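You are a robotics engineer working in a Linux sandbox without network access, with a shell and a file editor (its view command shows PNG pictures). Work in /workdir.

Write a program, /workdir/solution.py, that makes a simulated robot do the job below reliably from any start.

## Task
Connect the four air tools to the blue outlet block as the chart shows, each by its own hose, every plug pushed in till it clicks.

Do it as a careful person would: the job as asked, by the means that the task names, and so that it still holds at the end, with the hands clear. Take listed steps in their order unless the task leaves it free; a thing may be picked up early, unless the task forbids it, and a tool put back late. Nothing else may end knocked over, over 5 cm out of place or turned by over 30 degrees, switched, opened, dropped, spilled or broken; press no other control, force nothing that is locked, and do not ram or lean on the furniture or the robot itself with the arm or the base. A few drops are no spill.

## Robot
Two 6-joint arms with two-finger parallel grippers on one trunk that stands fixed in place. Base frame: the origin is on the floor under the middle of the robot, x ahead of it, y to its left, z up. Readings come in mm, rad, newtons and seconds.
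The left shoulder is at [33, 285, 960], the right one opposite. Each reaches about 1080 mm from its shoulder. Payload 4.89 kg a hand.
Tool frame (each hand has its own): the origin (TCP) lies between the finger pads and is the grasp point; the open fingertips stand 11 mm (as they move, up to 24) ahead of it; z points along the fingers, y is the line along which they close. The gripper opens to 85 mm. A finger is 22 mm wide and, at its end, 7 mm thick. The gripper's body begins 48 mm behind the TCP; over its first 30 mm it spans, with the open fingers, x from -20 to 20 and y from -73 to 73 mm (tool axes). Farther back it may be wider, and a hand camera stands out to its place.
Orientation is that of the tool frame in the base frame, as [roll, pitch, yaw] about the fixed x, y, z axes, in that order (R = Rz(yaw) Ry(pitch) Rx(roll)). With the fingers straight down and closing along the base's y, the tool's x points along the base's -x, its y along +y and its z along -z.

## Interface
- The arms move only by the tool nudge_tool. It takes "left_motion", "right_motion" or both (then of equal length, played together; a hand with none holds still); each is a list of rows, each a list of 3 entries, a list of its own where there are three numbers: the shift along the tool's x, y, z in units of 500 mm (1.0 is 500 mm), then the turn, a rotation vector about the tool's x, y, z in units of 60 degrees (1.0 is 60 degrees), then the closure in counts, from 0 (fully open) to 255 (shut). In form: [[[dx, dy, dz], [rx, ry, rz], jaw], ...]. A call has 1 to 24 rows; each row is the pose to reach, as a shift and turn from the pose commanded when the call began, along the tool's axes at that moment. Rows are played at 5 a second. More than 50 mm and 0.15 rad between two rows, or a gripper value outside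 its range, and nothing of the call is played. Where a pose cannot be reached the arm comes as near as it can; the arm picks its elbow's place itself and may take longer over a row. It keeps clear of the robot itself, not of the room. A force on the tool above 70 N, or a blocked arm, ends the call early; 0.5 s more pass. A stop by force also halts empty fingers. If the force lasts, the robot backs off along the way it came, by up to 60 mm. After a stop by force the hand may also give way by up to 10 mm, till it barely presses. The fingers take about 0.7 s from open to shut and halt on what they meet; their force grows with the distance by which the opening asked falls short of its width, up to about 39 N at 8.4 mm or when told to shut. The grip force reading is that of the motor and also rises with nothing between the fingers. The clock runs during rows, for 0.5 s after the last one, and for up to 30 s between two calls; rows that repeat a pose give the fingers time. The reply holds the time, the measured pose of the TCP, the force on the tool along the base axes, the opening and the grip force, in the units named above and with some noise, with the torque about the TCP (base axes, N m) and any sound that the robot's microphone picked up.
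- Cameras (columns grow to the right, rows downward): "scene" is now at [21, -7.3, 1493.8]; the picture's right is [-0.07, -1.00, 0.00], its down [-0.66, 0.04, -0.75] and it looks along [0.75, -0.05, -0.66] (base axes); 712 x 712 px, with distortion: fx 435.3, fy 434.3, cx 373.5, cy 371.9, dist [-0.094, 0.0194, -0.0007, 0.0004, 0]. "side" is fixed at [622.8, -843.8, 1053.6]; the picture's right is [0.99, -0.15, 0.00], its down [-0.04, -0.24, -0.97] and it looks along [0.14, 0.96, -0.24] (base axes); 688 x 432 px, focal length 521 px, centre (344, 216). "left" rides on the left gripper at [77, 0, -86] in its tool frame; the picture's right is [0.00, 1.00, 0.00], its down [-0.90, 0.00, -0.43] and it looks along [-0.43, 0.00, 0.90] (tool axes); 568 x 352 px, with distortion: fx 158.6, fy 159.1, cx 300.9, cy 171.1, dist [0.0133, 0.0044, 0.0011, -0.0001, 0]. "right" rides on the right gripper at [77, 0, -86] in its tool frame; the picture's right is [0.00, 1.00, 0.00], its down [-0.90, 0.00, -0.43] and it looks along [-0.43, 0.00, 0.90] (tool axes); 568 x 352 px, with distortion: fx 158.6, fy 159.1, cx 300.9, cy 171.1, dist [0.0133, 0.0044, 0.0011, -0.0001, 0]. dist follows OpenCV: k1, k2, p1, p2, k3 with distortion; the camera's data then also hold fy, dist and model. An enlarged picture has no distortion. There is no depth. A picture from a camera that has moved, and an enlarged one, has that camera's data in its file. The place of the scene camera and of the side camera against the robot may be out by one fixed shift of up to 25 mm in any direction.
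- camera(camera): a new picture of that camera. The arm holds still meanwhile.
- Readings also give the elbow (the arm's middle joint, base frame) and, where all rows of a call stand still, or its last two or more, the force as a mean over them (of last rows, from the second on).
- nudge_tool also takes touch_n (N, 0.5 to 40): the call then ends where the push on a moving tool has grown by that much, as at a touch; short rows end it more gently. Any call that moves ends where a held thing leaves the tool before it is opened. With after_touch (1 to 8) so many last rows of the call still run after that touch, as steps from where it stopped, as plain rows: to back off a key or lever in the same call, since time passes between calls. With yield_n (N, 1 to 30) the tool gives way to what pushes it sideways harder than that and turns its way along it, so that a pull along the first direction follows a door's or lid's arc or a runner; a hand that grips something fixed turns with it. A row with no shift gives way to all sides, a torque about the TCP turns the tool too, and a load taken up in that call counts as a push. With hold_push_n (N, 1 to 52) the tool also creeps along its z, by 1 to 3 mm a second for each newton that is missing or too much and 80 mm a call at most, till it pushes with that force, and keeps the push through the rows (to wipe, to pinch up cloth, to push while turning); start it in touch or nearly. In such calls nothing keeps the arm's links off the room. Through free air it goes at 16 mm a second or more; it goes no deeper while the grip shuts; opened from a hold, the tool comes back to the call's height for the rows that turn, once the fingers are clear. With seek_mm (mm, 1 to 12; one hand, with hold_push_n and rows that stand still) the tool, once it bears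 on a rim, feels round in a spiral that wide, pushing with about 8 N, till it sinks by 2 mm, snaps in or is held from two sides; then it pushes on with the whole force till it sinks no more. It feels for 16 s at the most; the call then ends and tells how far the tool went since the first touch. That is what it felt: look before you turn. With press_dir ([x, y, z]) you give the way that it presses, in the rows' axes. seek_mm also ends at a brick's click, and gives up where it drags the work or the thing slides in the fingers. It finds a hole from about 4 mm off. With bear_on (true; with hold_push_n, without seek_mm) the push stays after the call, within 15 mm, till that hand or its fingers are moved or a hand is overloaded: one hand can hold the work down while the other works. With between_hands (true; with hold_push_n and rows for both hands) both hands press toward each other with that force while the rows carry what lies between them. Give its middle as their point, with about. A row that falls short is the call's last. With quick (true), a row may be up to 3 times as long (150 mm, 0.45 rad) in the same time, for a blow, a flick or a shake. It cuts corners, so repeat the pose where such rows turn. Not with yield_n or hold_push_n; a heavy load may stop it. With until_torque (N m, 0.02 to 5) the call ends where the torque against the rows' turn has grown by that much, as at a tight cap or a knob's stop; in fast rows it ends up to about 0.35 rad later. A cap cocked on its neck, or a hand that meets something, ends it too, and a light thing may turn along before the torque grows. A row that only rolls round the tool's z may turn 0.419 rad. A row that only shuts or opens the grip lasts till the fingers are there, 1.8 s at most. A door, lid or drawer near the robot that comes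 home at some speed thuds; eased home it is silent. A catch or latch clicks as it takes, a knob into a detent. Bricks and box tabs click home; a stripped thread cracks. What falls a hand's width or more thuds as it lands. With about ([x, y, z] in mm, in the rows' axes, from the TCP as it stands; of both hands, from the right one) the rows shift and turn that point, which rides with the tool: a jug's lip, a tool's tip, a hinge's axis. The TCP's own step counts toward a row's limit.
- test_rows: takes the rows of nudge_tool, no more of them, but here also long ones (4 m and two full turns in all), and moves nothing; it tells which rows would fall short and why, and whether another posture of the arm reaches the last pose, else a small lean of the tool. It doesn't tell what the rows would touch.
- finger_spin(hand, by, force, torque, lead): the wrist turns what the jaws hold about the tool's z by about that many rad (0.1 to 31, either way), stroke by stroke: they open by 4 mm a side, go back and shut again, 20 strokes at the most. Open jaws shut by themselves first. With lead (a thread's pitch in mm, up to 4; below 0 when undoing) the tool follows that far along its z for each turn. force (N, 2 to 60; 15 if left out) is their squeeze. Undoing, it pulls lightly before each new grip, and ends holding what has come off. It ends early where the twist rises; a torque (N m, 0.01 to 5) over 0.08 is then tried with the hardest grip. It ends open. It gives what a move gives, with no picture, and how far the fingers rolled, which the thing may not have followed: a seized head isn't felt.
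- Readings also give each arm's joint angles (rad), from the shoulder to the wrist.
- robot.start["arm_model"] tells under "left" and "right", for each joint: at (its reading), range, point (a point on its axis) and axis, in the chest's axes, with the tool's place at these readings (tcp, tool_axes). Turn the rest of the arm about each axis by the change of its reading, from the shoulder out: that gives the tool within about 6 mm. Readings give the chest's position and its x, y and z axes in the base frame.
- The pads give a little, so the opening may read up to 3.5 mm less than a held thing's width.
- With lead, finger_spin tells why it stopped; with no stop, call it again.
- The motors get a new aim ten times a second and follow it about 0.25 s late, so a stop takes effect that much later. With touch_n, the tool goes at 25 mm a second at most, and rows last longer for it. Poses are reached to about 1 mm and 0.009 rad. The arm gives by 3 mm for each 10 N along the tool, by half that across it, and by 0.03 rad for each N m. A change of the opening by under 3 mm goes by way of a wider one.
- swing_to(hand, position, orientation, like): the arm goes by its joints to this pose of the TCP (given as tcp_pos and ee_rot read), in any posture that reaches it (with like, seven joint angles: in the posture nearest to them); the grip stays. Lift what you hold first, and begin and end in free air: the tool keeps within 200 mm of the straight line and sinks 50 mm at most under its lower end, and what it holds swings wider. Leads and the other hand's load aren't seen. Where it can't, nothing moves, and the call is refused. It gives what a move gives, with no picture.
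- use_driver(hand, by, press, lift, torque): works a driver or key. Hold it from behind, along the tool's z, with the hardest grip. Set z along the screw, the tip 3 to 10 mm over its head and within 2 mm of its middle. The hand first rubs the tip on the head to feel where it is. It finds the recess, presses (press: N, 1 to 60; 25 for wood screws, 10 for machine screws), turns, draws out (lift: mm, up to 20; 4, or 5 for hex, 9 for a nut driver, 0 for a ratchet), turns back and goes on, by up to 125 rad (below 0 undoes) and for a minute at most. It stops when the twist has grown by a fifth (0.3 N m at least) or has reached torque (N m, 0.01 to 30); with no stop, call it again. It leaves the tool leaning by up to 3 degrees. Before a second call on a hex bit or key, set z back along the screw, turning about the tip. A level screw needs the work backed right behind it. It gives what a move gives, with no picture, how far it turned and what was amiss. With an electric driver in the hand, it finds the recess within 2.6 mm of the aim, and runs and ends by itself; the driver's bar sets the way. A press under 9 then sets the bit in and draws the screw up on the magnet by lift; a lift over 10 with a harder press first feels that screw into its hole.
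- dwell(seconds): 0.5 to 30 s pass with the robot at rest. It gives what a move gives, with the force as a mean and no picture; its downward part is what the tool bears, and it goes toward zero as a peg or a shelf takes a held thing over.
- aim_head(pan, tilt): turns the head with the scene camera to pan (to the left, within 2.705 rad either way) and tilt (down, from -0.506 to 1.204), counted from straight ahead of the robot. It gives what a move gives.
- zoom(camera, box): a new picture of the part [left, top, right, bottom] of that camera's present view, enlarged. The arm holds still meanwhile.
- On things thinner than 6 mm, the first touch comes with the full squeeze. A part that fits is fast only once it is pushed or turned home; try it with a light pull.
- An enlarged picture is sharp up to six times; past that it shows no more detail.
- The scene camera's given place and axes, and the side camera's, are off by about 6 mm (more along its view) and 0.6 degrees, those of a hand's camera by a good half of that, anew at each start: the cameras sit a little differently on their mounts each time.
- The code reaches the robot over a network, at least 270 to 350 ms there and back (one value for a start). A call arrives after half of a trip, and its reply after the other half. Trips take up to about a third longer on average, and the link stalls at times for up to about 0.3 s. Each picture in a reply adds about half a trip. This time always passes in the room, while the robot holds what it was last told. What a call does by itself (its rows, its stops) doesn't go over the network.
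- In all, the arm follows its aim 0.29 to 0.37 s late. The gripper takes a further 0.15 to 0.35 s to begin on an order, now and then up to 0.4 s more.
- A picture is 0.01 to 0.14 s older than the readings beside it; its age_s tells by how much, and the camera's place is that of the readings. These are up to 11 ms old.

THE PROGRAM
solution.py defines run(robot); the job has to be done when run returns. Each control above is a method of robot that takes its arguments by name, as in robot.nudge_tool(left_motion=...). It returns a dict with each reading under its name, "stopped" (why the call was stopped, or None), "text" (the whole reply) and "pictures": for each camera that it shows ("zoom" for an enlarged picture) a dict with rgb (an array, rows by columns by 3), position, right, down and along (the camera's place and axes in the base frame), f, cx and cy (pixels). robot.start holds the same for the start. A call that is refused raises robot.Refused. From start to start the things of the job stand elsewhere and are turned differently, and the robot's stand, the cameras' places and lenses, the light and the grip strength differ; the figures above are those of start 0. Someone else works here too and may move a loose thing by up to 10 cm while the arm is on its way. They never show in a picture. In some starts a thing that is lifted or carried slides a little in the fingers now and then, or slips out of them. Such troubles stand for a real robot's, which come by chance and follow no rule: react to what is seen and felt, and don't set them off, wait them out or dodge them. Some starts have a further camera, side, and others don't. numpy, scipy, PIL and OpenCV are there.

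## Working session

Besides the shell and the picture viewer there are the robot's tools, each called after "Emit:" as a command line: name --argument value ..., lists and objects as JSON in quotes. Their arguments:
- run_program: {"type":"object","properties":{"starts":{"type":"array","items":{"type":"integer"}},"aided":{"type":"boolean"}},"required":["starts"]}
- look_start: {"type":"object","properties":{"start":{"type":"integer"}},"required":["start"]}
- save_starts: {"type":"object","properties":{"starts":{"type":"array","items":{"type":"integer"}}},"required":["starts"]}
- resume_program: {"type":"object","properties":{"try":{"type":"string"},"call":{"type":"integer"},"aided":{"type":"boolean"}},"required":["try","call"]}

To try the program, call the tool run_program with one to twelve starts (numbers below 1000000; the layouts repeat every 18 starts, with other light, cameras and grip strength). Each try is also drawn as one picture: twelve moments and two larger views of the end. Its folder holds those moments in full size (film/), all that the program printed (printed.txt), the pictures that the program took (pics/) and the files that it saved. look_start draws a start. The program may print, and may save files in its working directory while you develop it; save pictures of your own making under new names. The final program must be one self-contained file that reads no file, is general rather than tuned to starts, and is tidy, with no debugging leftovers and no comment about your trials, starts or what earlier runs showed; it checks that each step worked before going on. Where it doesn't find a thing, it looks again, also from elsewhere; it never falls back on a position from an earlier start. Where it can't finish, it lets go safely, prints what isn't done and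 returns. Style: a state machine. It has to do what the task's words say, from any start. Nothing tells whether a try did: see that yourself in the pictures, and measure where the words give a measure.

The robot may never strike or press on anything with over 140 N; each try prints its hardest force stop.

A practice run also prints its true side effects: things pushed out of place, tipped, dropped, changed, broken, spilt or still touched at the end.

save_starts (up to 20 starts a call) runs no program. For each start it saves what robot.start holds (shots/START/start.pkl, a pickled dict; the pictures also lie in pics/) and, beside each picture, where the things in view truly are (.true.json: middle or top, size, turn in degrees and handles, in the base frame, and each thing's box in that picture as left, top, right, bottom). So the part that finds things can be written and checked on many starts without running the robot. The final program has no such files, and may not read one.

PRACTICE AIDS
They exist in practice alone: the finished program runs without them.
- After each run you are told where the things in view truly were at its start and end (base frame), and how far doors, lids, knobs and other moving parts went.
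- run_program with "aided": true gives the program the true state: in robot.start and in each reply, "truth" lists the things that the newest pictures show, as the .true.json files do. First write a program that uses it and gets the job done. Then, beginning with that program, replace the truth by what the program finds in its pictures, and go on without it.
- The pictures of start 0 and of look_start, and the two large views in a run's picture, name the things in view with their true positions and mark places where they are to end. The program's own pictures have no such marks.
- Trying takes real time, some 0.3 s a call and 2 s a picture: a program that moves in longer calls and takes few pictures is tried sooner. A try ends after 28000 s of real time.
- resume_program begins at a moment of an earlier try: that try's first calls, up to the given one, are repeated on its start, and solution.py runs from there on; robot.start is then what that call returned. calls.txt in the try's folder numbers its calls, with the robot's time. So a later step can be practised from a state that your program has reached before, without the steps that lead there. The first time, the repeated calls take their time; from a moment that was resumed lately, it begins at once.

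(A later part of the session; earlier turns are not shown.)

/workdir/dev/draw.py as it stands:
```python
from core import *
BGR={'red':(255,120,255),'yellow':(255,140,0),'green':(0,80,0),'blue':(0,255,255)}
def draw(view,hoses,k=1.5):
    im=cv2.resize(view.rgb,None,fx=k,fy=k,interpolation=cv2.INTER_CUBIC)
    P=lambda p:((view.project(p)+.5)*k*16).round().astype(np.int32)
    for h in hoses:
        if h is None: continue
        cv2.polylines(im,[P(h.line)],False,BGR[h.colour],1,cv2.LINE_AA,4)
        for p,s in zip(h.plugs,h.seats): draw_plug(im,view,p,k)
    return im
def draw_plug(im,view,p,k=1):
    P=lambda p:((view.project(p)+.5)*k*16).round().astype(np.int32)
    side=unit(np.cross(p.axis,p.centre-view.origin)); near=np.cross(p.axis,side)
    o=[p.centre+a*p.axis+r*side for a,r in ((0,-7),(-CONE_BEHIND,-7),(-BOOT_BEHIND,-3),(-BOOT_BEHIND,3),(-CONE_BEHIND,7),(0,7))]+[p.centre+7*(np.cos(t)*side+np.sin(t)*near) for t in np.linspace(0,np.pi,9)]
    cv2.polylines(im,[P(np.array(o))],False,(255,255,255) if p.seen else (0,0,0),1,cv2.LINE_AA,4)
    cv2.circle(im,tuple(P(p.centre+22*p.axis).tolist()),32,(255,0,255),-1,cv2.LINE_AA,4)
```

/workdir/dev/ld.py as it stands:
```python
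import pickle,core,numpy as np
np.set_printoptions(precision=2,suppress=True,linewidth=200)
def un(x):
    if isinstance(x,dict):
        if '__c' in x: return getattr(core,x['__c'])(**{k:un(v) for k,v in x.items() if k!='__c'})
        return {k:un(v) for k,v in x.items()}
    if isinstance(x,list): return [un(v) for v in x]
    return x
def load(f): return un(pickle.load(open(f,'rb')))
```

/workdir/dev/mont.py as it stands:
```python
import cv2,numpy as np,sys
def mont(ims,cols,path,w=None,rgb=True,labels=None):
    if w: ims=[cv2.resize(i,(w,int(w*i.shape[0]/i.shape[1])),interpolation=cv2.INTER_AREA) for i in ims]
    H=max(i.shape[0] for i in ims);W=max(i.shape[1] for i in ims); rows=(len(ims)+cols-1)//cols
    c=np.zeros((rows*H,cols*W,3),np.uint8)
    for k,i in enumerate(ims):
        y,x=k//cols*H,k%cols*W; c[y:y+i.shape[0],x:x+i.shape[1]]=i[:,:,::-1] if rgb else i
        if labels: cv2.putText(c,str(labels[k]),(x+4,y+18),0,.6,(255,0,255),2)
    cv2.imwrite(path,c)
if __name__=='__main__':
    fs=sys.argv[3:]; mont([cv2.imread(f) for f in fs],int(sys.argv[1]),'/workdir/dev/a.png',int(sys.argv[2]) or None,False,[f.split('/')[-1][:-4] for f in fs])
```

View /workdir/runs/009_start21/film.png

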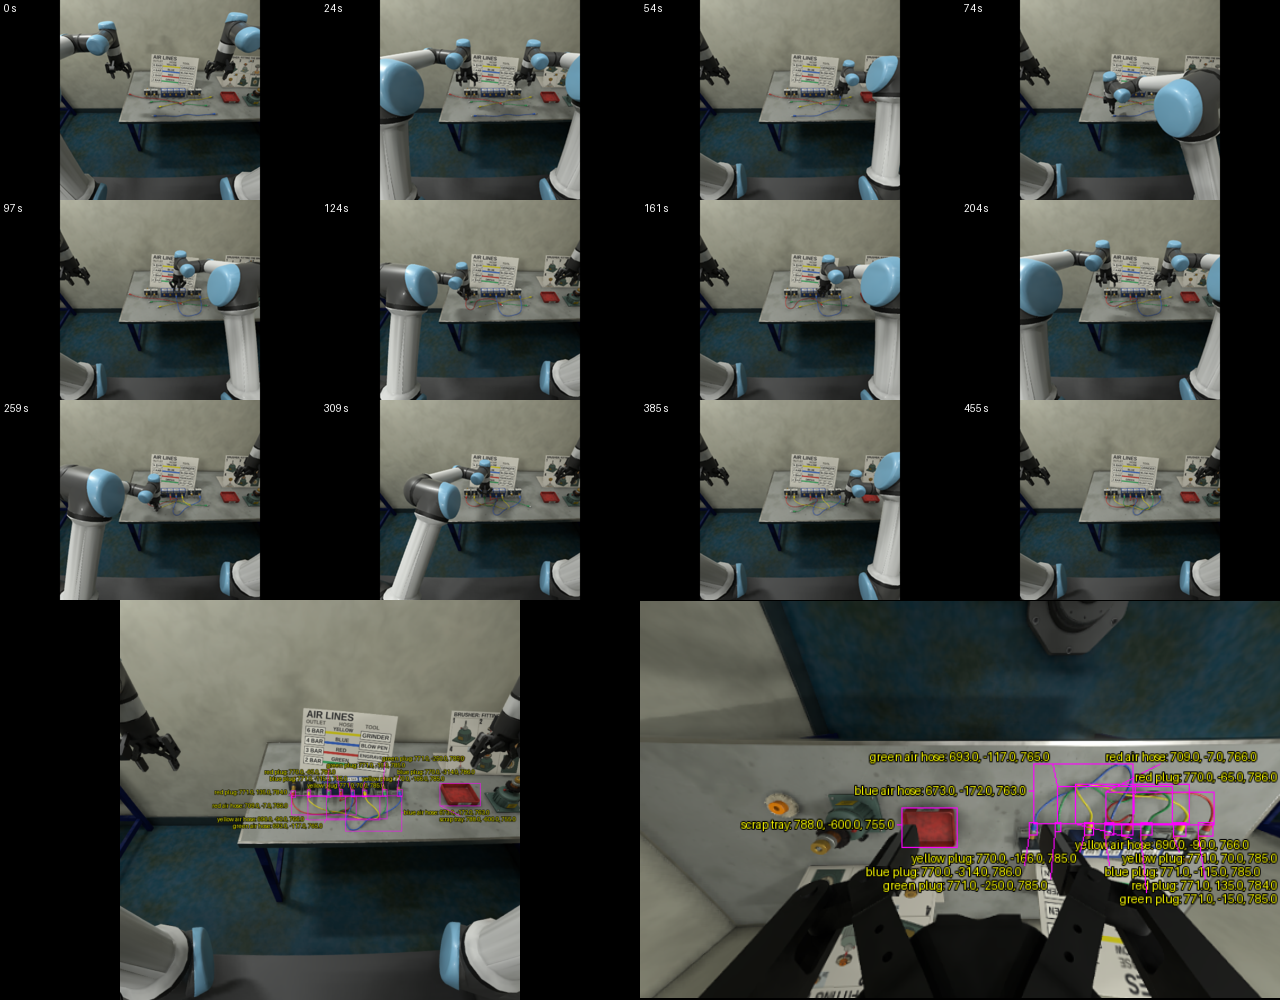

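View /workdir/runs/009_start22/film.png

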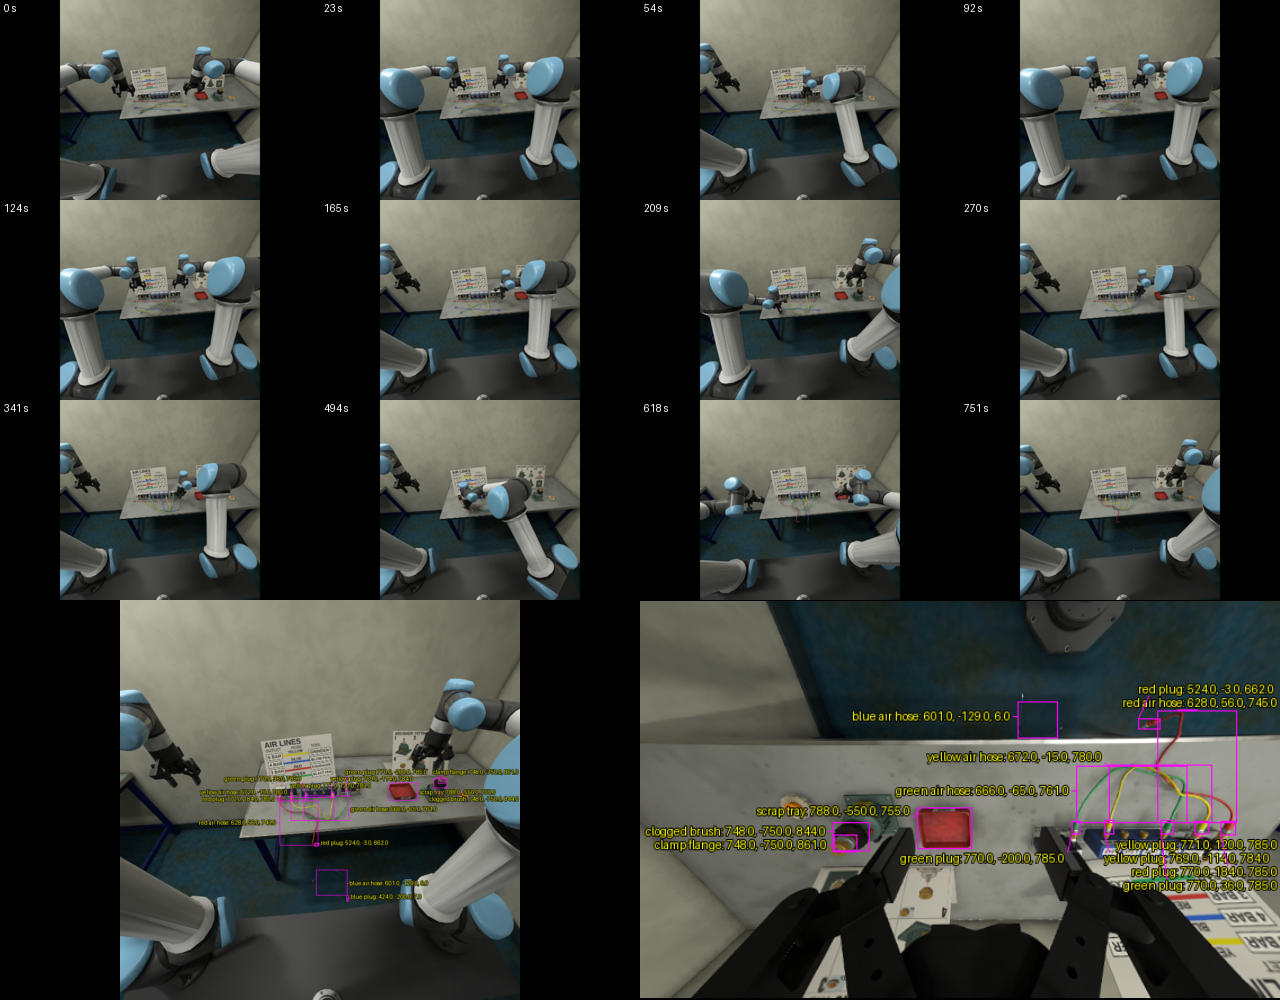

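```bash
cd /workdir; grep -E "TASK|>>" runs/009_start21/log.txt; echo; grep -E "TASK|>>|^    (yel|blu|red|gre)|survey" runs/009_start22/log.txt | cut -c1-150; cat dev/sv.py
```

```text
>> Couplers for each hose, counted from the left: {'yellow': [1, 5], 'blue': [4, 7], 'red': [0, 3], 'green': [2, 6]}
   TASK blue 7 right tilt 0 plug [-175.8 -319.2   24. ] 
>> The blue hose has clicked into coupler 7.
   TASK blue 4 right tilt 0 plug [-187.1  160.9   24. ] 
>> The blue hose has clicked into coupler 4.
   TASK red 0 left tilt 0 plug [ 62.4 389.3  24. ] 
>> The red hose has clicked into coupler 0.
   TASK red 3 right tilt 0 hose [-73.2 -62.8  33.7] RELOC to [-127.9  -68.1   28. ]
>> The red hose: the fingers didn't close on it alone.
   TASK red 3 right tilt 6 plug [-78.8 -69.8  25.1] 
>> The red hose has clicked into coupler 3.
   TASK yellow 5 right tilt 0 plug [  16.7 -342.9   24. ] 
>> The yellow hose has clicked into coupler 5.
   TASK yellow 1 left tilt 0 plug [-127.1  144.1   24. ] 
>> The yellow hose has clicked into coupler 1.
   TASK green 2 left tilt 0 plug [-38.1 191.3  24. ] 
>> The green hose: the plug didn't snap in.
   TASK yellow 1 left tilt 0 plug [-16.2 159.1  61.8] 
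>> The yellow hose has clicked into coupler 1.
   TASK green 6 right tilt 0 plug [ -73.  -266.4   24. ] 
>> The green hose has clicked into coupler 6.
   TASK green 2 left tilt 0 plug [-138.2  197.1   24. ] 
>> The green hose has clicked into coupler 2.
>> The yellow hose is connected.
>> The blue hose is connected.
>> The red hose is connected.
>> The green hose is connected.

>> Couplers for each hose, counted from the left: {'yellow': [1, 5], 'blue': [4, 7], 'red': [0, 3], 'green': [2, 6]}
-- survey c19 t19
    yellow 62  [None, None] [-139.4  199.5    7. ] y103 q0.73 [-129.3 -274.7    7. ] y-92 q0.67
    blue 62  [None, None] [-100.8  281.1    7. ] y78 q0.74 [-182.9 -191.5    7. ] y-97 q0.63
    red 61  [None, None] [ -47.5 -172.5    7. ] y-87 q0.75 [  2.2 302.9   7. ] y81 q0.74
    green 61  [None, None] [-178.3  211.9    7. ] y112 q0.74 [ -60.6 -241.2    7. ] y-89 q0.72
   TASK yellow 5 right tilt 0 plug [-129.2 -272.7   24. ] 
>> The yellow hose has clicked into coupler 5.
-- survey c38 t60
    yellow 62  [5, None] [-12.6 -74.5  43. ] y-1 q0.77 [-127.5  285.     7. ] y80 q0.73
    blue 62  [None, None] [-101.   281.2    7. ] y78 q0.72 [-182.8 -191.5    7. ] y-98 q0.64
    red 61  [None, None] [  2.3 303.    7. ] y81 q0.75 [ -47.4 -172.4    7. ] y-87 q0.74
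    green 62  [None, None] [ -60.5 -241.5    7. ] y-90 q0.73 [-178.9  212.1    7. ] y112 q0.71
   TASK yellow 1 left tilt 0 hose [-135.3  248.    24. ] RELOC to [-145.7  208.2   28. ]
-- survey c51 t89
    yellow 62  [5, None] [-12.9 -74.4  43.2] y-0 q0.77 [-130.6  244.5    7.4] y63 q0.74
    blue 62  [None, None] [-100.9  281.1    7. ] y77 q0.74 [-182.9 -191.4    7. ] y-97 q0.64
    red 62  [None, None] [  2.2 302.8   7. ] y80 q0.75 [ -47.2 -172.2    7. ] y-85 q0.74
    green 61  [None, None] [-179.1  212.5    7. ] y112 q0.73 [ -60.2 -241.4    7. ] y-88 q0.72
   TASK yellow 1 left tilt 0 hose [-145.2  214.3   24.2] RELOC to [-146.6  212.2   28. ]
-- survey c65 t120
    yellow 61  [5, None] [-13.  -74.5  43.3] y-0 q0.77 [-131.1  244.1    7.8] y62 q0.74
    blue 62  [None, None] [-101.  281.    7.] y78 q0.73 [-182.9 -191.4    7. ] y-97 q0.64
    red 61  [None, None] [  2.2 302.8   7. ] y81 q0.76 [ -47.3 -172.3    7. ] y-86 q0.76
    green 62  [None, None] [ -60.5 -241.6    7. ] y-89 q0.74 [-179.2  213.     7. ] y113 q0.72
   TASK yellow 1 left tilt 0 hose [-194.6  118.6   24. ] RELOC to [-105.    10.6   28. ]
-- survey c78 t152
    yellow 62  [5, None] [-12.8 -74.6  43.4] y-0 q0.77 [-50.1 131.5   7. ] y20 q0.76
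    blue 62  [None, None] [-101.   280.9    7.2] y77 q0.74 [-183.1 -190.6    7. ] y-93 q0.63
    red 62  [None, None] [  2.1 302.5   7. ] y79 q0.76 [ -47.3 -172.2    7. ] y-86 q0.75
    green 61  [None, None] [-179.2  213.     7. ] y113 q0.75 [ -60.4 -241.5    7. ] y-89 q0.72
   TASK green 6 right tilt 0 plug [ -60.4 -239.5   24. ] 
>> The green hose has clicked into coupler 6.
-- survey c96 t191
    yellow 61  [5, None] [-12.9 -74.7  43.5] y-0 q0.77 [-49.1 135.6   7. ] y17 q0.77
    blue 62  [None, None] [-100.8  281.     7. ] y77 q0.74 [-183.1 -190.8    7. ] y-93 q0.64
    red 61  [None, None] [  2.3 302.8   7. ] y80 q0.76 [ -47.3 -172.7    7. ] y-87 q0.68
    green 62  [6, None] [ -12.5 -159.2   43.4] y-0 q0.77 [-178.   218.1    7. ] y119 q0.74
   TASK green 2 left tilt 0 plug [-177.   216.4   24. ] 
>> The green hose has clicked into coupler 2.
-- survey c114 t231
    yellow 61  [5, None] [-12.9 -74.6  43.5] y-0 q0.77 [-41.4 145.8   7. ] y38 q0.75
    blue 62  [None, None] [-101.1  280.8    7.1] y77 q0.74 [-185.6 -186.8    7. ] y-85 q0.65
    red 62  [None, None] [  2.2 302.8   7. ] y80 q0.76 [ -47.5 -172.6    7. ] y-88 q0.69
    green 61  [2, 6] [-12.3  75.3  44.3] y0 q0.79 [ -12.7 -159.3   43.8] y-0 q0.77
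   TASK blue 7 right tilt 0 plug [-185.8 -184.8   24. ] 
>> The blue hose: the plug didn't snap in.
-- survey c134 t282
    yellow 62  [5, None] [-12.8 -74.7  43.5] y-0 q0.77 [-41.6 145.4   7. ] y37 q0.75
    blue 61  [None, None] [-143.5  219.4    7. ] y41 q0.74 [-125.7 -199.2    7. ] y-62 q0.67
    red 61  [None, None] [  2.2 302.9   7. ] y80 q0.75 [ -47.3 -172.5    7. ] y-87 q0.68
    green 62  [2, 6] [-12.3  75.3  44.1] y0 q0.79 [ -12.6 -159.2   43.6] y-0 q0.77
   TASK blue 4 left tilt 0 plug [-145.   218.1   24. ] 
>> The blue hose has clicked into coupler 4.
-- survey c152 t320
    yellow 62  [5, None] [-12.8 -74.6  43.5] y-0 q0.77 [-41.1 145.5   7. ] y37 q0.74
    blue 62  [4, None] [-12.5 -24.4  43.9] y-1 q0.64 [-122.6 -209.1    7. ] y-22 q0.67
    red 62  [None, None] [  2.2 302.9   7. ] y81 q0.75 [ -47.2 -172.3    7. ] y-87 q0.67
    green 62  [2, 6] [-12.3  75.3  44.2] y0 q0.78 [ -12.4 -159.1   43.5] y-0 q0.78
   TASK blue 7 right tilt 0 plug [-124.5 -208.4   24. ] 
>> The blue hose: the plug didn't snap in.
-- survey c172 t368
    yellow 62  [5, None] [-13.  -74.6  43.5] y-0 q0.77 [-41.5 146.    7. ] y39 q0.73
    blue 61  [4, None] [-12.6 -24.4  43.9] y-1 q0.64 [-177.9 -345.4    7. ] y-74 q0.70
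    red 61  [None, None] [  2.2 303.1   7. ] y80 q0.75 [ -47.4 -172.4    7. ] y-87 q0.68
    green 61  [2, 6] [-12.3  75.3  44.1] y-0 q0.78 [ -12.6 -159.2   43.6] y-1 q0.77
   TASK blue 7 right tilt 0 plug [-178.5 -343.5   24. ] 
>> The blue hose: the plug didn't snap in.
-- survey c192 t429
    yellow 62  [5, None] [-12.7 -74.8  43.5] y0 q0.77 [-41.1 145.8   7. ] y38 q0.74
    blue 61  [4, None] [-12.4 -24.6  43.9] y-0 q0.64 [-101.3 -327.9    7. ] y-50 q0.72
    red 62  [None, None] [  2.4 302.9   7. ] y81 q0.76 [ -47.5 -172.8    7. ] y-89 q0.67
    green 62  [2, 6] [-12.1  75.2  44.1] y0 q0.78 [ -12.5 -159.2   43.5] y-0 q0.77
   TASK red 0 left tilt 0 plug [  2.1 300.9  24. ] 
>> The red hose has clicked into coupler 0.
-- survey c210 t469
    yellow 61  [5, None] [-13.1 -74.9  43.5] y0 q0.77 [-40.3 146.4   7. ] y42 q0.73
    blue 61  [4, None] [-12.7 -24.6  43.9] y-1 q0.64 [-101.6 -327.9    7. ] y-50 q0.72
    red 61  [0, None] [-12.3 225.   43.2] y1 q0.77 [ -44.1 -170.     7. ] y-75 q0.68
    green 62  [2, 6] [-12.4  75.1  44.1] y0 q0.79 [ -13.  -159.2   43.6] y-0 q0.78
   TASK red 3 right tilt 0 hose [ -56.3 -128.2   24. ] RELOC to [-144.4  133.3   28. ]
-- survey c223 t497
    yellow 61  [5, None] [-12.5 -73.2  44.7] y-3 q0.76 [-12.3 117.9   7. ] y28 q0.63
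    blue 61  [4, None] [-12.4 -24.4  43.9] y-1 q0.64 [-144.3 -273.4    7. ] y-58 q0.69
    red 61  [0, None] [-12.1 225.1  43.3] y1 q0.77 [-227.6   97.5    7. ] y-174 q0.76
    green 61  [2, 6] [-12.   75.3  43.9] y0 q0.78 [ -12.5 -159.9   44.2] y1 q0.77
   TASK red 3 left tilt 0 hose [-179.8   59.6   41.4] RELOC to [-129.8  250.6   28. ]
-- survey c237 t531
    yellow 61 NOTWHOLE [5, None] [-12.7 -73.3  44.6] y-3 q0.76 [-148.   -13.7    7. ] y-108 q0.31
    blue 37 NOTWHOLE [4, None] [-12.5 -23.8  44.5] y-2 q0.62 [-230.8  114.8    7.2] y113 q0.32
    red 58  [0, None] [-12.2 224.1  43.6] y2 q0.77 [-282.4  -34.    14.7] y-22 q0.43
    green 61  [2, 6] [-12.4  76.4  44.5] y-2 q0.78 [ -12.5 -158.1   44. ] y-2 q0.76
-- survey c243 t539
    yellow 60 NOTWHOLE [5, None] [-13.  -73.4  44.8] y-3 q0.74 [-147.8  -13.7    7. ] y-107 q0.30
    blue 39 NOTWHOLE [4, None] [-12.5 -23.8  44.5] y-2 q0.61 [-243.3  138.1    7.1] y104 q0.28
    red 87  [0, None] [-12.2 224.1  43.9] y2 q0.76 [-287.   -29.2    7.9] y-20 q0.46
    green 61  [2, 6] [-12.5  76.4  44.6] y-3 q0.77 [ -13.1 -158.3   44.5] y-2 q0.76
   TASK red 3 right tilt 0 plug [-288.8  -28.5   24. ] 
>> The red hose: the plug isn't where it was.
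-- survey c252 t556
    yellow 61 NOTWHOLE [5, None] [-12.7 -73.2  44.6] y-3 q0.77 [-147.8  -13.6    7. ] y-107 q0.31
    blue 38 NOTWHOLE [4, None] [-12.5 -23.7  44.4] y-2 q0.63 [-230.4  113.6    7.4] y113 q0.32
    red 57  [0, None] [-12.  224.3  43.6] y2 q0.77 [-279.4  -26.3    8.4] y-32 q0.41
    green 61  [2, 6] [-12.6  76.6  44.3] y-2 q0.78 [ -12.6 -158.    43.8] y-2 q0.78
-- survey c258 t562
    yellow 61 NOTWHOLE [5, None] [-13.  -73.3  44.7] y-3 q0.75 [-148.3  -13.9    7. ] y-109 q0.30
    blue 39 NOTWHOLE [4, None] [-12.6 -23.7  44.5] y-2 q0.62 [-244.   138.5    8. ] y105 q0.28
    red 52 NOTWHOLE [0, None] [-12.2 224.1  43.7] y2 q0.76 [-211.3  189.3  108.6] y73 q0.28
    green 61  [2, 6] [-12.6  76.5  44.5] y-3 q0.77 [ -12.9 -158.1   44.1] y-2 q0.76
   TASK yellow 1 left tilt 0 hose [-172.7   89.4   79.3] RELOC to [-109.4  -41.9   28. ]
-- survey c272 t603
    yellow 62  [5, None] [-14.4 -73.3  43.2] y-3 q0.75 [-34.4  89.4   9.1] y95 q0.68
    blue 33 NOTWHOLE [4, None] [-13.  -24.9  43.9] y0 q0.65 [-248.5  -85.5    7. ] y-117 q0.28
    red 63 NOTWHOLE [0, None] [-12.3 224.1  43.7] y2 q0.78 [-209.4  110.7   77.7] y12 q0.30
    green 62  [2, 6] [-12.7  76.3  44.5] y-2 q0.77 [ -12.5 -158.2   43.8] y-2 q0.78
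-- survey c278 t610
    yellow 61  [5, None] [-14.2 -73.3  43.1] y-3 q0.75 [-34.3  89.7   8.8] y97 q0.68
    blue 33 NOTWHOLE [4, None] [-12.8 -24.8  43.8] y0 q0.65 [-248.9  -71.     7. ] y-133 q0.26
    red 64 NOTWHOLE [0, None] [-12.  224.1  43.5] y2 q0.77 [-238.1  123.2   84.5] y87 q0.26
    green 61  [2, 6] [-12.4  76.4  44.4] y-2 q0.77 [ -12.8 -158.4   44. ] y-2 q0.76
   TASK yellow 1 right tilt 0 hose [-61.9 -43.7  66.2] RELOC to [-139.5 -131.9   28. ]
-- survey c292 t647
    yellow 61  [5, None] [-14.5 -73.9  43.2] y-2 q0.77 [-173.1 -259.8    7. ] y-64 q0.72
    blue 33 NOTWHOLE [4, None] [-12.9 -25.9  44.3] y2 q0.63 [-247.4  -97.7    9.4] y-126 q0.27
    red 63 NOTWHOLE [0, None] [-12.1 224.2  43.7] y2 q0.78 [-209.6  109.    75.7] y14 q0.29
    green 61  [2, 6] [-12.6  76.3  44.6] y-2 q0.79 [ -12.8 -159.5   44.1] y0 q0.78
-- survey c298 t654
    yellow 61  [5, None] [-14.4 -74.   43.1] y-2 q0.76 [-173.5 -259.9    7. ] y-64 q0.70
    blue 34 NOTWHOLE [4, None] [-12.9 -25.9  44.2] y2 q0.62 [-252.9 -104.     7. ] y-118 q0.24
    red 64 NOTWHOLE [0, None] [-12.1 224.2  43.7] y2 q0.77 [-221.1  131.6   90.6] y55 q0.29
    green 61  [2, 6] [-12.4  76.3  44.4] y-2 q0.78 [ -12.9 -159.5   43.8] y0 q0.77
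   TASK yellow 1 right tilt 6 plug [-175.1 -256.5   25.1] 
>> The yellow hose has clicked into coupler 1.
-- survey c319 t700
    yellow 61  [1, 5] [-12.3 160.   43.9] y0 q0.74 [-14.5 -74.   43.4] y-1 q0.78
    blue 60 NOTWHOLE [4, None] [-12.8 -25.9  44.3] y2 q0.63 [-310.4 -228.9   98.5] y-105 q0.00
    red 64  [0, None] [-12.1 224.2  43.7] y2 q0.78 [-294.7  143.5   62.7] y136 q0.58
    green 61  [2, 6] [-12.8  76.2  44.5] y-2 q0.79 [ -13.  -159.4   43.9] y0 q0.78
-- survey c325 t706
    yellow 61  [1, 5] [-12.4 160.2  44. ] y1 q0.74 [-14.3 -74.   43.3] y-1 q0.76
    blue 34 NOTWHOLE [4, None] [-12.7 -25.9  44.1] y2 q0.62 [-251.9 -102.2    7. ] y-118 q0.24
    red 64 NOTWHOLE [0, None] [-12.4 224.2  43.8] y2 q0.76 [-220.4  124.    82.3] y20 q0.32
    green 61  [2, 6] [-12.7  76.3  44.3] y-2 q0.77 [ -12.8 -159.5   43.9] y0 q0.77
   TASK blue 7 right tilt 0 hose [-187.   -49.5   45.6] RELOC to [-147.1 -205.    28. ]
-- survey c338 t739
    yellow 62  [1, 5] [-12.4 159.9  43.8] y1 q0.75 [-14.4 -74.1  43.3] y-1 q0.77
    red 61 NOTWHOLE [0, None] [-12.2 224.1  43.7] y2 q0.77 [-211.   106.6   69.7] y14 q0.30
    green 62  [2, 6] [-12.6  76.   44.4] y-2 q0.79 [ -12.8 -159.6   43.8] y0 q0.77
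>> The yellow hose is connected.
>> The blue hose is NOT in couplers [7].
>> The red hose is NOT in couplers [3].
>> The green hose is connected.
"""sv.py run idx[,idx..] [views] [re] : draw surveys"""
from ld import *
from draw import *
from mont import mont
import sys,glob
CON={'yellow':[1,5],'blue':[4,7],'red':[0,3],'green':[2,6]}
D=load(glob.glob(f'../runs/{sys.argv[1]}*/d.pkl')[0]); S=[d for d in D if d['kind']=='survey']
vs=[int(c) for c in (sys.argv[3] if len(sys.argv)>3 else '0123')]
ims=[];L=[]
for i in map(int,sys.argv[2].split(',')):
    d=S[i]; H=d['hoses']
    if 're' in sys.argv:
        si=[Sight(v) for v in d['views']]; H=[find_hose(si,d['row'],c,CON[c]) for c in CON]
    if 'raw' in sys.argv: H=[]
    for k in vs: ims.append(draw(d['views'][k],H,1.5 if len(vs)*len(sys.argv[2].split(','))<=6 else 1.1)); L.append(f"{i} c{d['call']}")
mont(ims,2 if len(ims)<=6 else 3,'a.png',labels=L)
```

```bash
cd /workdir; awk '/-- survey c114/,/-- survey c192/' runs/009_start22/log.txt | grep -vE "^    (yel|blu|red|gre)" | cut -c1-420; head -12 runs/009_start22/log.txt | cut -c1-600
```

```text
-- survey c114 t231
-- choose c120 t236
   TASK blue 7 right tilt 0 plug [-185.8 -184.8   24. ] 
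-- approach c120 t236
   fit approach [-1.4 -0.7  0. ] dyaw -0.01 dpitch 0.00 q 0.82
-- take c122 t243
   c123 t248 r 13 {'touch_n': 8.0} [ 598.7 -224.4  763.9] e [ 1.9 -0.7  1.5] F [-0.2  1.1  2.7] gap 23.7   
   c124 t250 r 3  [ 597.9 -224.2  764.1] e [ 1.1 -0.5  1.7] F [-0.7  1.2  4.4] gap 15.7   
-- carry c124 t250
   c125 t254 r 18  [ 745.5 -266.1  800.5] e [-0.5 -1.6 -0.2] F [ 0.8  0.1 -0.4] gap 15.7   
-- line_up c125 t254
   fit line_up [0.1 0.4 0.1] dyaw -0.01 dpitch -0.00 q 0.63
   c127 t256 r 3  [ 754.7 -263.6  801.7] e [-0.2  1.2  1.1] F [ 0.   1.5 -0.6] gap 15.7   
   c128 t258 r 2  [ 755.  -264.6  799.5] e [ 0.1  0.2 -1.1] F [-0.5  0.1 -0.1] gap 15.7   
-- push c128 t258
   c129 t262 r 14 {'touch_n': 26.0} [ 772.2 -265.   799.1] e [-6.7 -0.2 -1.5] F [-2.6 -2.3  0.9] gap 15.2 stopped in row 14 (right hand): the force on the tool changed by as much as was asked; the commanded pose now lies on the row's line, as far along as the tool got  
   c130 t269 r 3 {'hold_push_n': 26.0, 'seek_mm': 6.0, 'press_dir': [-0.9999019242034016, 0.0002451470099646917, -0.014002923883171425]} [ 772.2 -265.4  799.3] e [ 0.  -0.4  0.2] F [-8.5 -0.8 -0.1] gap 14.8 stopped in row 3 (right hand): it sank and bears again, or is held from two sides; the commanded pose is now the measured one  time_s: 269.4 left_tcp_pos: [558.1, 460.9, 1091.6] left_ee_rot: [-3.134, 0.002, -3.141
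>> The blue hose: the plug didn't snap in.
   c131 t272 r 6  [ 737.5 -264.8  800.7] e [-0.4  0.1  0.1] F [ 0.5  0.1 -0.7] gap 13.7   
-- lay_down c131 t272
   c132 t276 r 17  [ 654.6 -238.   805.4] e [ 1.5  0.7 -1.1] F [ 1.3 -0.1  0. ] gap 13.7   
   c133 t279 r 9 {'touch_n': 6.0} [ 653.4 -238.3  764.1] e [0.3 0.4 0.8] F [-0.3  0.6  3.8] gap 13.7   
-- withdraw c133 t279
   c134 t282 r 10  [ 653.1 -240.5  866.7] e [-0.  -1.8  0.8] F [0.5 0.2 1.1] gap 23.8   
-- survey c134 t282
-- choose c140 t289
   TASK blue 4 left tilt 0 plug [-145.   218.1   24. ] 
-- approach c140 t289
   fit approach [-1.  -0.1  0. ] dyaw 0.01 dpitch 0.00 q 0.80
-- take c142 t294
   c143 t299 l 14 {'touch_n': 8.0} [639.4 178.  764. ] e [2.1 1.  1.6] F [ 0.2 -0.2  1.2] gap 23.0 stopped in row 14 (left hand): the force on the tool changed by as much as was asked; the commanded pose now lies on the row's line, as far along as the tool got  
   c144 t300 l 3  [639.5 178.  764.3] e [0.1 0.  0.3] F [-0.3 -0.3  2.7] gap 15.5   
-- carry c144 t300
   c145 t305 l 18  [749.3 -64.3 799.4] e [ 1.7  0.9 -1.5] F [-0.2  0.4 -0.3] gap 15.5   
-- line_up c145 t305
   fit line_up [-1.1 -0.6 -0.4] dyaw 0.01 dpitch -0.00 q 0.49
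   c147 t307 l 3  [758.1 -65.3 802.1] e [ 0.4 -0.8  0.8] F [ 0.9  0.2 -1. ] gap 15.5   
   c148 t308 l 2  [757.2 -65.1 801.1] e [-0.5 -0.6 -0.2] F [-0.4  0.6  0.5] gap 15.5   
-- push c148 t308
   c149 t312 l 14 {'touch_n': 26.0} [772.2 -65.2 801.3] e [-9.5 -0.7  0. ] F [-24.4   1.9   5.7] gap 15.5  snap 
-- try_pull c149 t312
   c150 t314 l 7  [772.  -65.1 801.2] e [-3.3 -0.6 -0.1] F [-6.8 -1.1  0.9] gap 15.5   
   c151 t316 l 5  [771.8 -65.  801.1] e [-0.2 -0.5 -0.2] F [ 3.5 -4.2 -2.5] gap 15.5   
>> The blue hose has clicked into coupler 4.
-- withdraw c151 t316
   c152 t320 l 9  [769.7 -64.9 866.4] e [-2.3 -0.4  0.5] F [0.8 0.  0.6] gap 23.0   
-- survey c152 t320
-- choose c158 t326
   TASK blue 7 right tilt 0 plug [-124.5 -208.4   24. ] 
-- approach c158 t326
   fit approach [-0.9 -0.2  0. ] dyaw -0.01 dpitch -0.00 q 0.80
-- take c160 t331
   c161 t335 r 12 {'touch_n': 8.0} [ 659.6 -247.8  764. ] e [1.5 0.6 1.6] F [0.1 0.  1.9] gap 23.8   
   c162 t337 r 3  [ 659.5 -247.7  764.3] e [1.4 0.7 1.9] F [0.  0.1 3.2] gap 15.7   
-- carry c162 t337
   c163 t340 r 11  [ 746.  -265.   801.4] e [-0.5 -0.5  0.5] F [-0.7  0.  -0.4] gap 15.7   
-- line_up c163 t340
   fit line_up [-1.1  0.3 -0.1] dyaw -0.01 dpitch -0.00 q 0.67
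   c165 t342 r 3  [ 757.5 -265.6  801.6] e [ 0.9 -0.8  0.6] F [-0.1 -0.2 -0.2] gap 15.7   
   c166 t344 r 2  [ 756.7 -264.4  801.5] e [0.1 0.4 0.5] F [-0.2  0.6  0.2] gap 15.7   
-- push c166 t344
   c167 t348 r 14 {'touch_n': 26.0} [ 772.2 -264.9  798.7] e [-8.4 -0.1 -2.3] F [-3.6  0.2 -0.7] gap 15.7 stopped in row 14 (right hand): the force on the tool changed by as much as was asked; the commanded pose now lies on the row's line, as far along as the tool got  
   c168 t356 r 3 {'hold_push_n': 26.0, 'seek_mm': 6.0, 'press_dir': [-0.9999019242034016, 0.0003011565949595108, -0.014001831274504765]} [ 772.2 -265.   798.8] e [ 0.  -0.1  0.1] F [-8.2 -0.1 -1.3] gap 15.7 stopped in row 3 (right hand): it sank and bears again, or is held from two sides; the commanded pose is now the measured one  time_s: 355.6 left_tcp_pos: [557.3, 458.9, 1093.6] left_ee_rot: [3.135, 0.0, 3.14] lef
>> The blue hose: the plug didn't snap in.
   c169 t358 r 6  [ 740.4 -265.1  799.8] e [ 0.8 -0.3 -1.2] F [0.7 0.  0. ] gap 15.7   
-- lay_down c169 t358
   c170 t362 r 18  [ 613.7 -379.4  806.9] e [ 0.5  1.  -0. ] F [ 0.6  0.4 -0.3] gap 15.7   
   c171 t365 r 9 {'touch_n': 6.0} [ 613.6 -380.   765.2] e [0.4 0.4 1.5] F [ 0.5 -0.5  0.9] gap 15.7 stopped in row 9 (right hand): the force on the tool changed by as much as was asked; the commanded pose now lies on the row's line, as far along as the tool got  
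-- withdraw c171 t365
   c172 t368 r 10  [ 613.4 -381.4  865.6] e [-0.2 -1.4 -0.3] F [-0.3 -0.1 -1.1] gap 23.0   
-- survey c172 t368
-- choose c178 t375
   TASK blue 7 right tilt 0 plug [-178.5 -343.5   24. ] 
-- approach c178 t375
   fit approach [-0.7 -0.6  0.1] dyaw -0.00 dpitch 0.00 q 0.81
-- take c180 t381
   c181 t385 r 13 {'touch_n': 8.0} [ 604.9 -382.5  763.8] e [0.6 0.8 1.4] F [-1.5  0.4  5.5] gap 23.2   
   c182 t387 r 3  [ 604.5 -382.3  763.8] e [0.2 1.  0.1] F [ 1.  -0.1  2.9] gap 23.2   
   c183 t389 r 3  [ 604.3 -382.3  764. ] e [-0.   1.   0.3] F [-1.   0.   5.3] gap 15.8   
-- carry c183 t389
   c184 t393 r 17  [ 744.8 -263.9  800.7] e [0.3 0.6 0.1] F [ 0.2 -0.6  1.2] gap 15.8   
-- line_up c184 t393
   fit line_up [-0.4  0.4 -0. ] dyaw -0.01 dpitch 0.00 q 0.61
   c186 t395 r 3  [ 753.6 -264.2  801.5] e [-0.3  0.7  0.9] F [-0.2 -0.2  0.4] gap 15.8   
-- push c186 t395
   c187 t399 r 14 {'touch_n': 26.0} [ 772.1 -264.8  798. ] e [-5.8  0.1 -2.6] F [-19.9  -6.6   0. ] gap 13.6   
   c188 t416 r 3 {'hold_push_n': 26.0, 'seek_mm': 6.0, 'press_dir': [-0.9999999999999999, 2.591983702012595e-16, 6.123233995736766e-17]} [ 771.5 -266.3  797.9] e [-6.4 -1.4 -2.7] F [-9.9 -0.1 -1. ] gap 13.6   time_s: 416.1 left_tcp_pos: [559.8, 457.9, 1094.7] left_ee_rot: [3.133, -0.002, 3.138] left_force: [0.2, 1.1, 0.1] left_mean force: [-0.01, 0.01, -0.03] left_wrist_torque: [0.03, -0.01, -0.02] left_finger_gap: 8
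>> The blue hose: the plug didn't snap in.
   c189 t418 r 6  [ 739.8 -261.   803.2] e [2.9 3.9 2.6] F [ 0.3  0.2 -0.1] gap 13.6   
-- lay_down c189 t418
   c190 t423 r 17  [ 666.2 -374.1  807.2] e [3.1 3.6 0.7] F [ 0.6  0.1 -0.5] gap 13.6   
   c191 t425 r 9 {'touch_n': 6.0} [ 667.3 -373.9  764.2] e [4.2 3.8 0.9] F [1.3 0.1 2.3] gap 13.6   
-- withdraw c191 t425
   c192 t429 r 10  [ 665.2 -377.1  866.4] e [2.1 0.6 0.5] F [-0.3  0.6  0.5] gap 23.2   
-- survey c192 t429
-- find_row c0 t0
-- read_chart c3 t2
>> Couplers for each hose, counted from the left: {'yellow': [1, 5], 'blue': [4, 7], 'red': [0, 3], 'green': [2, 6]}
-- calibrate c7 t2
Row(middle=array([783.2, -40.1, 784.9]), yaw=np.float64(0.000986112204874632), offsets=array([ 224.9,  159.9,   74.7,   24.8,  -25. ,  -74.9, -159.5, -224.3])) {'scene': array([0., 0., 0., 0., 0., 0.]), 'right': array([ 1.3, -0.6, -0.8, -0. , -0. , -0. ]), 'left': array([-1.1, -0.6,  5.6, -0. , -0. ,  0. ]), 'side': array([0., 0., 0., 0., 0., 0.])}
-- survey c19 t19
    yellow 62  [None, None] [-139.4  199.5    7. ] y103 q0.73 [-129.3 -274.7    7. ] y-92 q0.67
    blue 62  [None, None] [-100.8  281.1    7. ] y78 q0.74 [-182.9 -191.5    7. ] y-97 q0.63
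    red 61  [None, None] [ -47.5 -172.5    7. ] y-87 q0.75 [  2.2 302.9   7. ] y81 q0.74
    green 61  [None, None] [-178.3  211.9    7. ] y112 q0.74 [ -60.6 -241.2    7. ] y-89 q0.72
-- choose c25 t26
   TASK yellow 5 right tilt 0 plug [-129.2 -272.7   24. ] 
```

```bash
cd /workdir; awk '/TASK yellow 1 left tilt 0 plug \[-127/,/TASK green 6/' runs/009_start21/log.txt | cut -c1-420; cd dev;  OMP_NUM_THREADS=1 python sv.py 009_start22 0,1,2,3,4,6 0
```

```text
   TASK yellow 1 left tilt 0 plug [-127.1  144.1   24. ] 
-- approach c125 t246
   fit approach [-0.7 -0.4  0. ] dyaw 0.04 dpitch -0.00 q 0.80
-- take c127 t253
   c128 t257 l 12 {'touch_n': 8.0} [657.1  52.8 764.1] e [ 0.8 -1.   2.4] F [-3.2  1.6  1.9] gap 23.8   
   c129 t259 l 3  [657.3  52.7 764.4] e [ 1.  -1.1  2.7] F [-0.9  0.7  4.5] gap 15.7   
-- carry c129 t259
   c130 t265 l 23  [745.2  69.  799.9] e [ 2.1 -1.2 -1.1] F [ 0.6 -0.1 -0.7] gap 15.7   
-- line_up c130 t265
   fit line_up [-1.8  0.5  0.1] dyaw -0.00 dpitch 0.00 q 0.50
   c132 t267 l 3  [752.7  69.5 802.3] e [-1.3 -0.2  1.4] F [ 0.6 -0.3 -0.1] gap 15.7   
   c133 t268 l 2  [754.5  70.5 800.9] e [ 0.5  0.8 -0. ] F [-0.7 -0.2 -0.2] gap 15.7   
-- push c133 t268
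   c134 t272 l 14 {'touch_n': 26.0} [771.6  69.9 800.5] e [-6.4  0.2 -0.4] F [-20.5   3.6   6.2] gap 15.7  snap 
-- try_pull c134 t272
   c135 t274 l 6  [771.4  70.  800.3] e [-1.1  0.3 -0.6] F [-6.6  0.7 -0.1] gap 15.7   
   c136 t276 l 5  [771.1  70.  800.2] e [ 2.1  0.3 -0.7] F [ 3.8 -0.5 -2.8] gap 15.7   
>> The yellow hose has clicked into coupler 1.
-- withdraw c136 t276
   c137 t280 l 9  [769.   70.2 865.4] e [-0.   0.5  0.2] F [0.3 0.3 0.5] gap 24.0   
-- survey c137 t280
    yellow 61  [1, 5] [-13.2 160.3  44.1] y-1 q0.74 [-13.5 -75.5  44.4] y0 q0.77
    blue 62  [4, 7] [-13.  -24.5  44.6] y-1 q0.56 [ -13.1 -224.7   44.3] y-2 q0.76
    red 60  [0, 3] [-13.1 225.3  44. ] y0 q0.75 [-13.3  25.2  45.7] y-0 q0.78
    green 62  [None, None] [ -85.4 -278.9    7. ] y-94 q0.73 [-38.1 193.3   7. ] y90 q0.66
-- choose c143 t285
   TASK green 2 left tilt 0 plug [-38.1 191.3  24. ] 
-- approach c143 t285
   fit approach [0.5 0.4 0. ] dyaw 0.09 dpitch 0.00 q 0.68
-- take c145 t292
   c146 t296 l 13 {'touch_n': 8.0} [746.1 101.1 764. ] e [ 1.6 -0.6  2.3] F [-1.4  0.6  0.8] gap 23.9 stopped in row 13 (left hand): the force on the tool changed by as much as was asked; the commanded pose now lies on the row's line, as far along as the tool got  
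   c147 t298 l 3  [745.3 101.2 764.5] e [-0.8  0.1  0.5] F [ 0.1 -0.   0.8] gap 15.6   
-- carry c147 t298
   c148 t302 l 19  [743.8 -14.7 802. ] e [-0.2  0.2  0.9] F [0.5 0.1 0.1] gap 13.7   
-- line_up c148 t302
   fit line_up [-3.7  0.4 -1.1] dyaw 0.00 dpitch 0.01 q 0.44
   c150 t305 l 4  [756.4 -15.3 802.8] e [-0.3  0.   0.5] F [0.  0.  0.5] gap 13.7   
-- push c150 t305
   c151 t308 l 14 {'touch_n': 26.0} [772.  -16.1 799.4] e [-8.7 -0.7 -2.9] F [-24.6   3.7  -0.2] gap 13.7   
   c152 t326 l 3 {'hold_push_n': 26.0, 'seek_mm': 6.0, 'press_dir': [-1.0, 1.0275897726722637e-16, 6.123233995736766e-17]} [771.  -13.9 790.9] e [ -9.7   1.5 -11.4] F [-8.7  0.7 -0.1] gap 13.7   time_s: 325.5 left_tcp_pos: [771.0, -13.9, 790.9] left_ee_rot: [-3.07, 0.002, 3.136] left_force: [-8.8, -2.8, 2.4] left_mean force: [-8.69, 0.73, -0.13] left_wrist_torque: [-0.01, 0.05, -0.04] left_finger_gap: 13.7 left_gripp
>> The green hose: the plug didn't snap in.
   c153 t328 l 6  [742.3 -12.9 801.1] e [ 2.6  2.4 -1.2] F [0.7 0.6 0.5] gap 13.7   
-- lay_down c153 t328
   c154 t332 l 18  [635.6  64.1 808.3] e [2.7 2.8 0.1] F [ 0.1  0.  -0.3] gap 13.7   
   c155 t335 l 9 {'touch_n': 6.0} [636.1  63.4 781.3] e [ 3.2  2.1 16.3] F [-0.1  1.8  3.1] gap 13.7 stopped in row 8 (left hand): the force on the tool changed by as much as was asked; the commanded pose now lies on the row's line, as far along as the tool got  
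-- withdraw c155 t335
   c156 t338 l 10  [635.   60.3 861.2] e [-1.1 -3.2 -4. ] F [-0.6 -0.2 -0.4] gap 23.7   
-- survey c156 t338
    yellow 62  [1, 5] [-14.5 159.2  44.8] y1 q0.74 [-13.3 -75.7  44.7] y1 q0.76
    blue 62  [4, 7] [-12.8 -24.6  44.6] y-1 q0.57 [ -13.2 -224.6   44.4] y-2 q0.76
    red 63  [0, 3] [-13.1 225.1  44.1] y0 q0.76 [-13.2  25.1  45.9] y-0 q0.78
    green 62  [None, None] [-142.8  166.2    7. ] y86 q0.73 [ -73.4 -268.1    7. ] y-107 q0.73
-- choose c162 t345
   TASK yellow 1 left tilt 0 plug [-16.2 159.1  61.8] 
-- approach c162 t345
   fit approach [0.3 0.1 0.1] dyaw 0.00 dpitch -0.00 q 0.82
-- take c164 t350
   c165 t354 l 12 {'touch_n': 8.0} [763.6  68.4 797.3] e [-2.8 -0.6 -2.2] F [ 0.2  0.2 -0.1] gap 23.5   
   c166 t356 l 3  [763.7  68.9 797.4] e [-2.7 -0.1 -2.1] F [0.2 0.6 0. ] gap 15.3   
-- push c166 t356
   c167 t358 l 5 {'touch_n': 26.0} [765.9  69.1 797.2] e [-9.2  0.1 -2.3] F [-20.9   3.8   3.8] gap 15.0   
-- try_pull c167 t358
   c168 t360 l 6  [765.8  69.2 797. ] e [-3.9  0.2 -2.5] F [-2.7  1.   0.2] gap 15.0   
   c169 t362 l 4  [765.7  69.2 796.9] e [-2.   0.2 -2.6] F [ 3.6 -0.7 -0.2] gap 15.0   
>> The yellow hose has clicked into coupler 1.
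-- withdraw c169 t362
   c170 t365 l 9  [764.9  70.  863.6] e [-3.3  1.  -1.6] F [-0.1  0.6 -0.9] gap 23.9   
-- survey c170 t365
    yellow 62  [1, 5] [-13.2 159.8  44.5] y0 q0.74 [-13.4 -75.8  44.5] y1 q0.76
    blue 62  [4, 7] [-12.9 -24.7  44.4] y-0 q0.55 [ -13.6 -224.8   44.6] y-1 q0.76
    red 61  [0, 3] [-13.1 225.2  44.2] y0 q0.75 [-13.2  25.   45.8] y-0 q0.78
    green 62  [None, None] [-143.   166.4    7. ] y87 q0.73 [ -73.6 -268.3    7. ] y-107 q0.72
-- choose c176 t370
   TASK green 6 right tilt 0 plug [ -73.  -266.4   24. ] 
```

```bash
cd /workdir; sed -n 160,170p runs/009_start22/calls.txt | cut -c1-250; cat dev/ld.py; cat dev/e5.py | head -60; ls runs/009_start22/pics | sed -n 60,75p
```

```text
160 331.5 s zoom
161 335.0 s nudge_tool
162 337.2 s nudge_tool
163 340.4 s nudge_tool
164 340.7 s zoom
165 342.4 s nudge_tool
166 343.8 s nudge_tool
167 347.9 s nudge_tool
168 355.6 s nudge_tool
169 357.8 s nudge_tool
170 362.4 s nudge_tool
import pickle,core,numpy as np
np.set_printoptions(precision=2,suppress=True,linewidth=200)
def un(x):
    if isinstance(x,dict):
        if '__c' in x: return getattr(core,x['__c'])(**{k:un(v) for k,v in x.items() if k!='__c'})
        return {k:un(v) for k,v in x.items()}
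    if isinstance(x,list): return [un(v) for v in x]
    return x
def load(f): return un(pickle.load(open(f,'rb')))
import pickle
def looking_at(row,left,yaw,tilt,distance,rise):
    target=row.point(0,left,COUPLER_HEIGHT)
    eye=target-distance*heading_vector(row.yaw+yaw,-rise)
    pose=Pose(eye,row.yaw+yaw,tilt)
    return pose.shifted(-np.array([77,0,-86.])@pose.axes)
def run(robot):
    b=Body(robot); D={}
    b.move({h:[Pose(np.array([560,s*450,1090.]))] for h,s in SIDE.items()})
    v=b.look('scene'); D['wide']=v; row=None
    for box in block_candidates(v):
        z=b.zoom('scene',box+np.array([-1,-1,1,1])*8); row=row_from_outlets(z); print(box,row)
        if row: break
    D['block']=z; D['row0']=row
    if row is None:
        pickle.dump(D,open('d.pkl','wb')); return
    D['tools']=[b.zoom_on('scene',row.point(*corners((-10,80),(s*110,s*275),(20,80)))) for s in (1,-1)]
    D['chart']=b.zoom_on('scene',row.point(*corners((120,300),(-330,330),(30,260))))
    S=[];D['cal']=[]
    r=math.radians
    for left,yaw,tilt,dist,rise,half in ((130,0,r(35),270,r(38),150),(170,r(45),r(20),200,r(50),90),(170,0,0,180,r(60),110),(170,-r(45),r(20),200,r(50),90)):
        b.move({h:[looking_at(row,s*left,yaw,tilt,dist,rise)] for h,s in SIDE.items()},rest=1)
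        for h,s in SIDE.items():
            v=b.zoom_on(h,row.point(*corners((-15,15),(s*left-half,s*left+half),(25,60)))); D['cal'].append((h,v))
            S+=[(h,v,*m) for m in match_holes(v,row,40)]
    row,mounts,err=adjust(row,S); print(row,mounts,np.round(err,2))
    b.mount.update(mounts); D['row']=row; D['mounts']=mounts; D['survey']=[]
    for ahead,left,height,tilt in ((-150,215,300,0),(-330,300,260,r(25))):
        P={}
        for h,s in SIDE.items():
            pose=Pose(row.point(ahead,s*left,height),row.yaw,tilt); P[h]=[pose.shifted(-np.array([77,0,-86.])@pose.axes)]
        b.move(P,rest=1)
        for h,s in SIDE.items():
            D['survey'].append((h,b.zoom_on(h,row.point(*corners((-240,20),(-s*40,s*490),(0,))))))
    D['truth']=b.call('camera',camera='scene').get('truth')
    pickle.dump(D,open('d.pkl','wb'))
066_zoom.png
067_zoom.json
067_zoom.png
069_zoom.json
069_zoom.png
070_zoom.json
070_zoom.png
073_zoom.json
073_zoom.png
084_zoom.json
084_zoom.png
085_zoom.json
085_zoom.png
087_zoom.json
087_zoom.png
088_zoom.json
```

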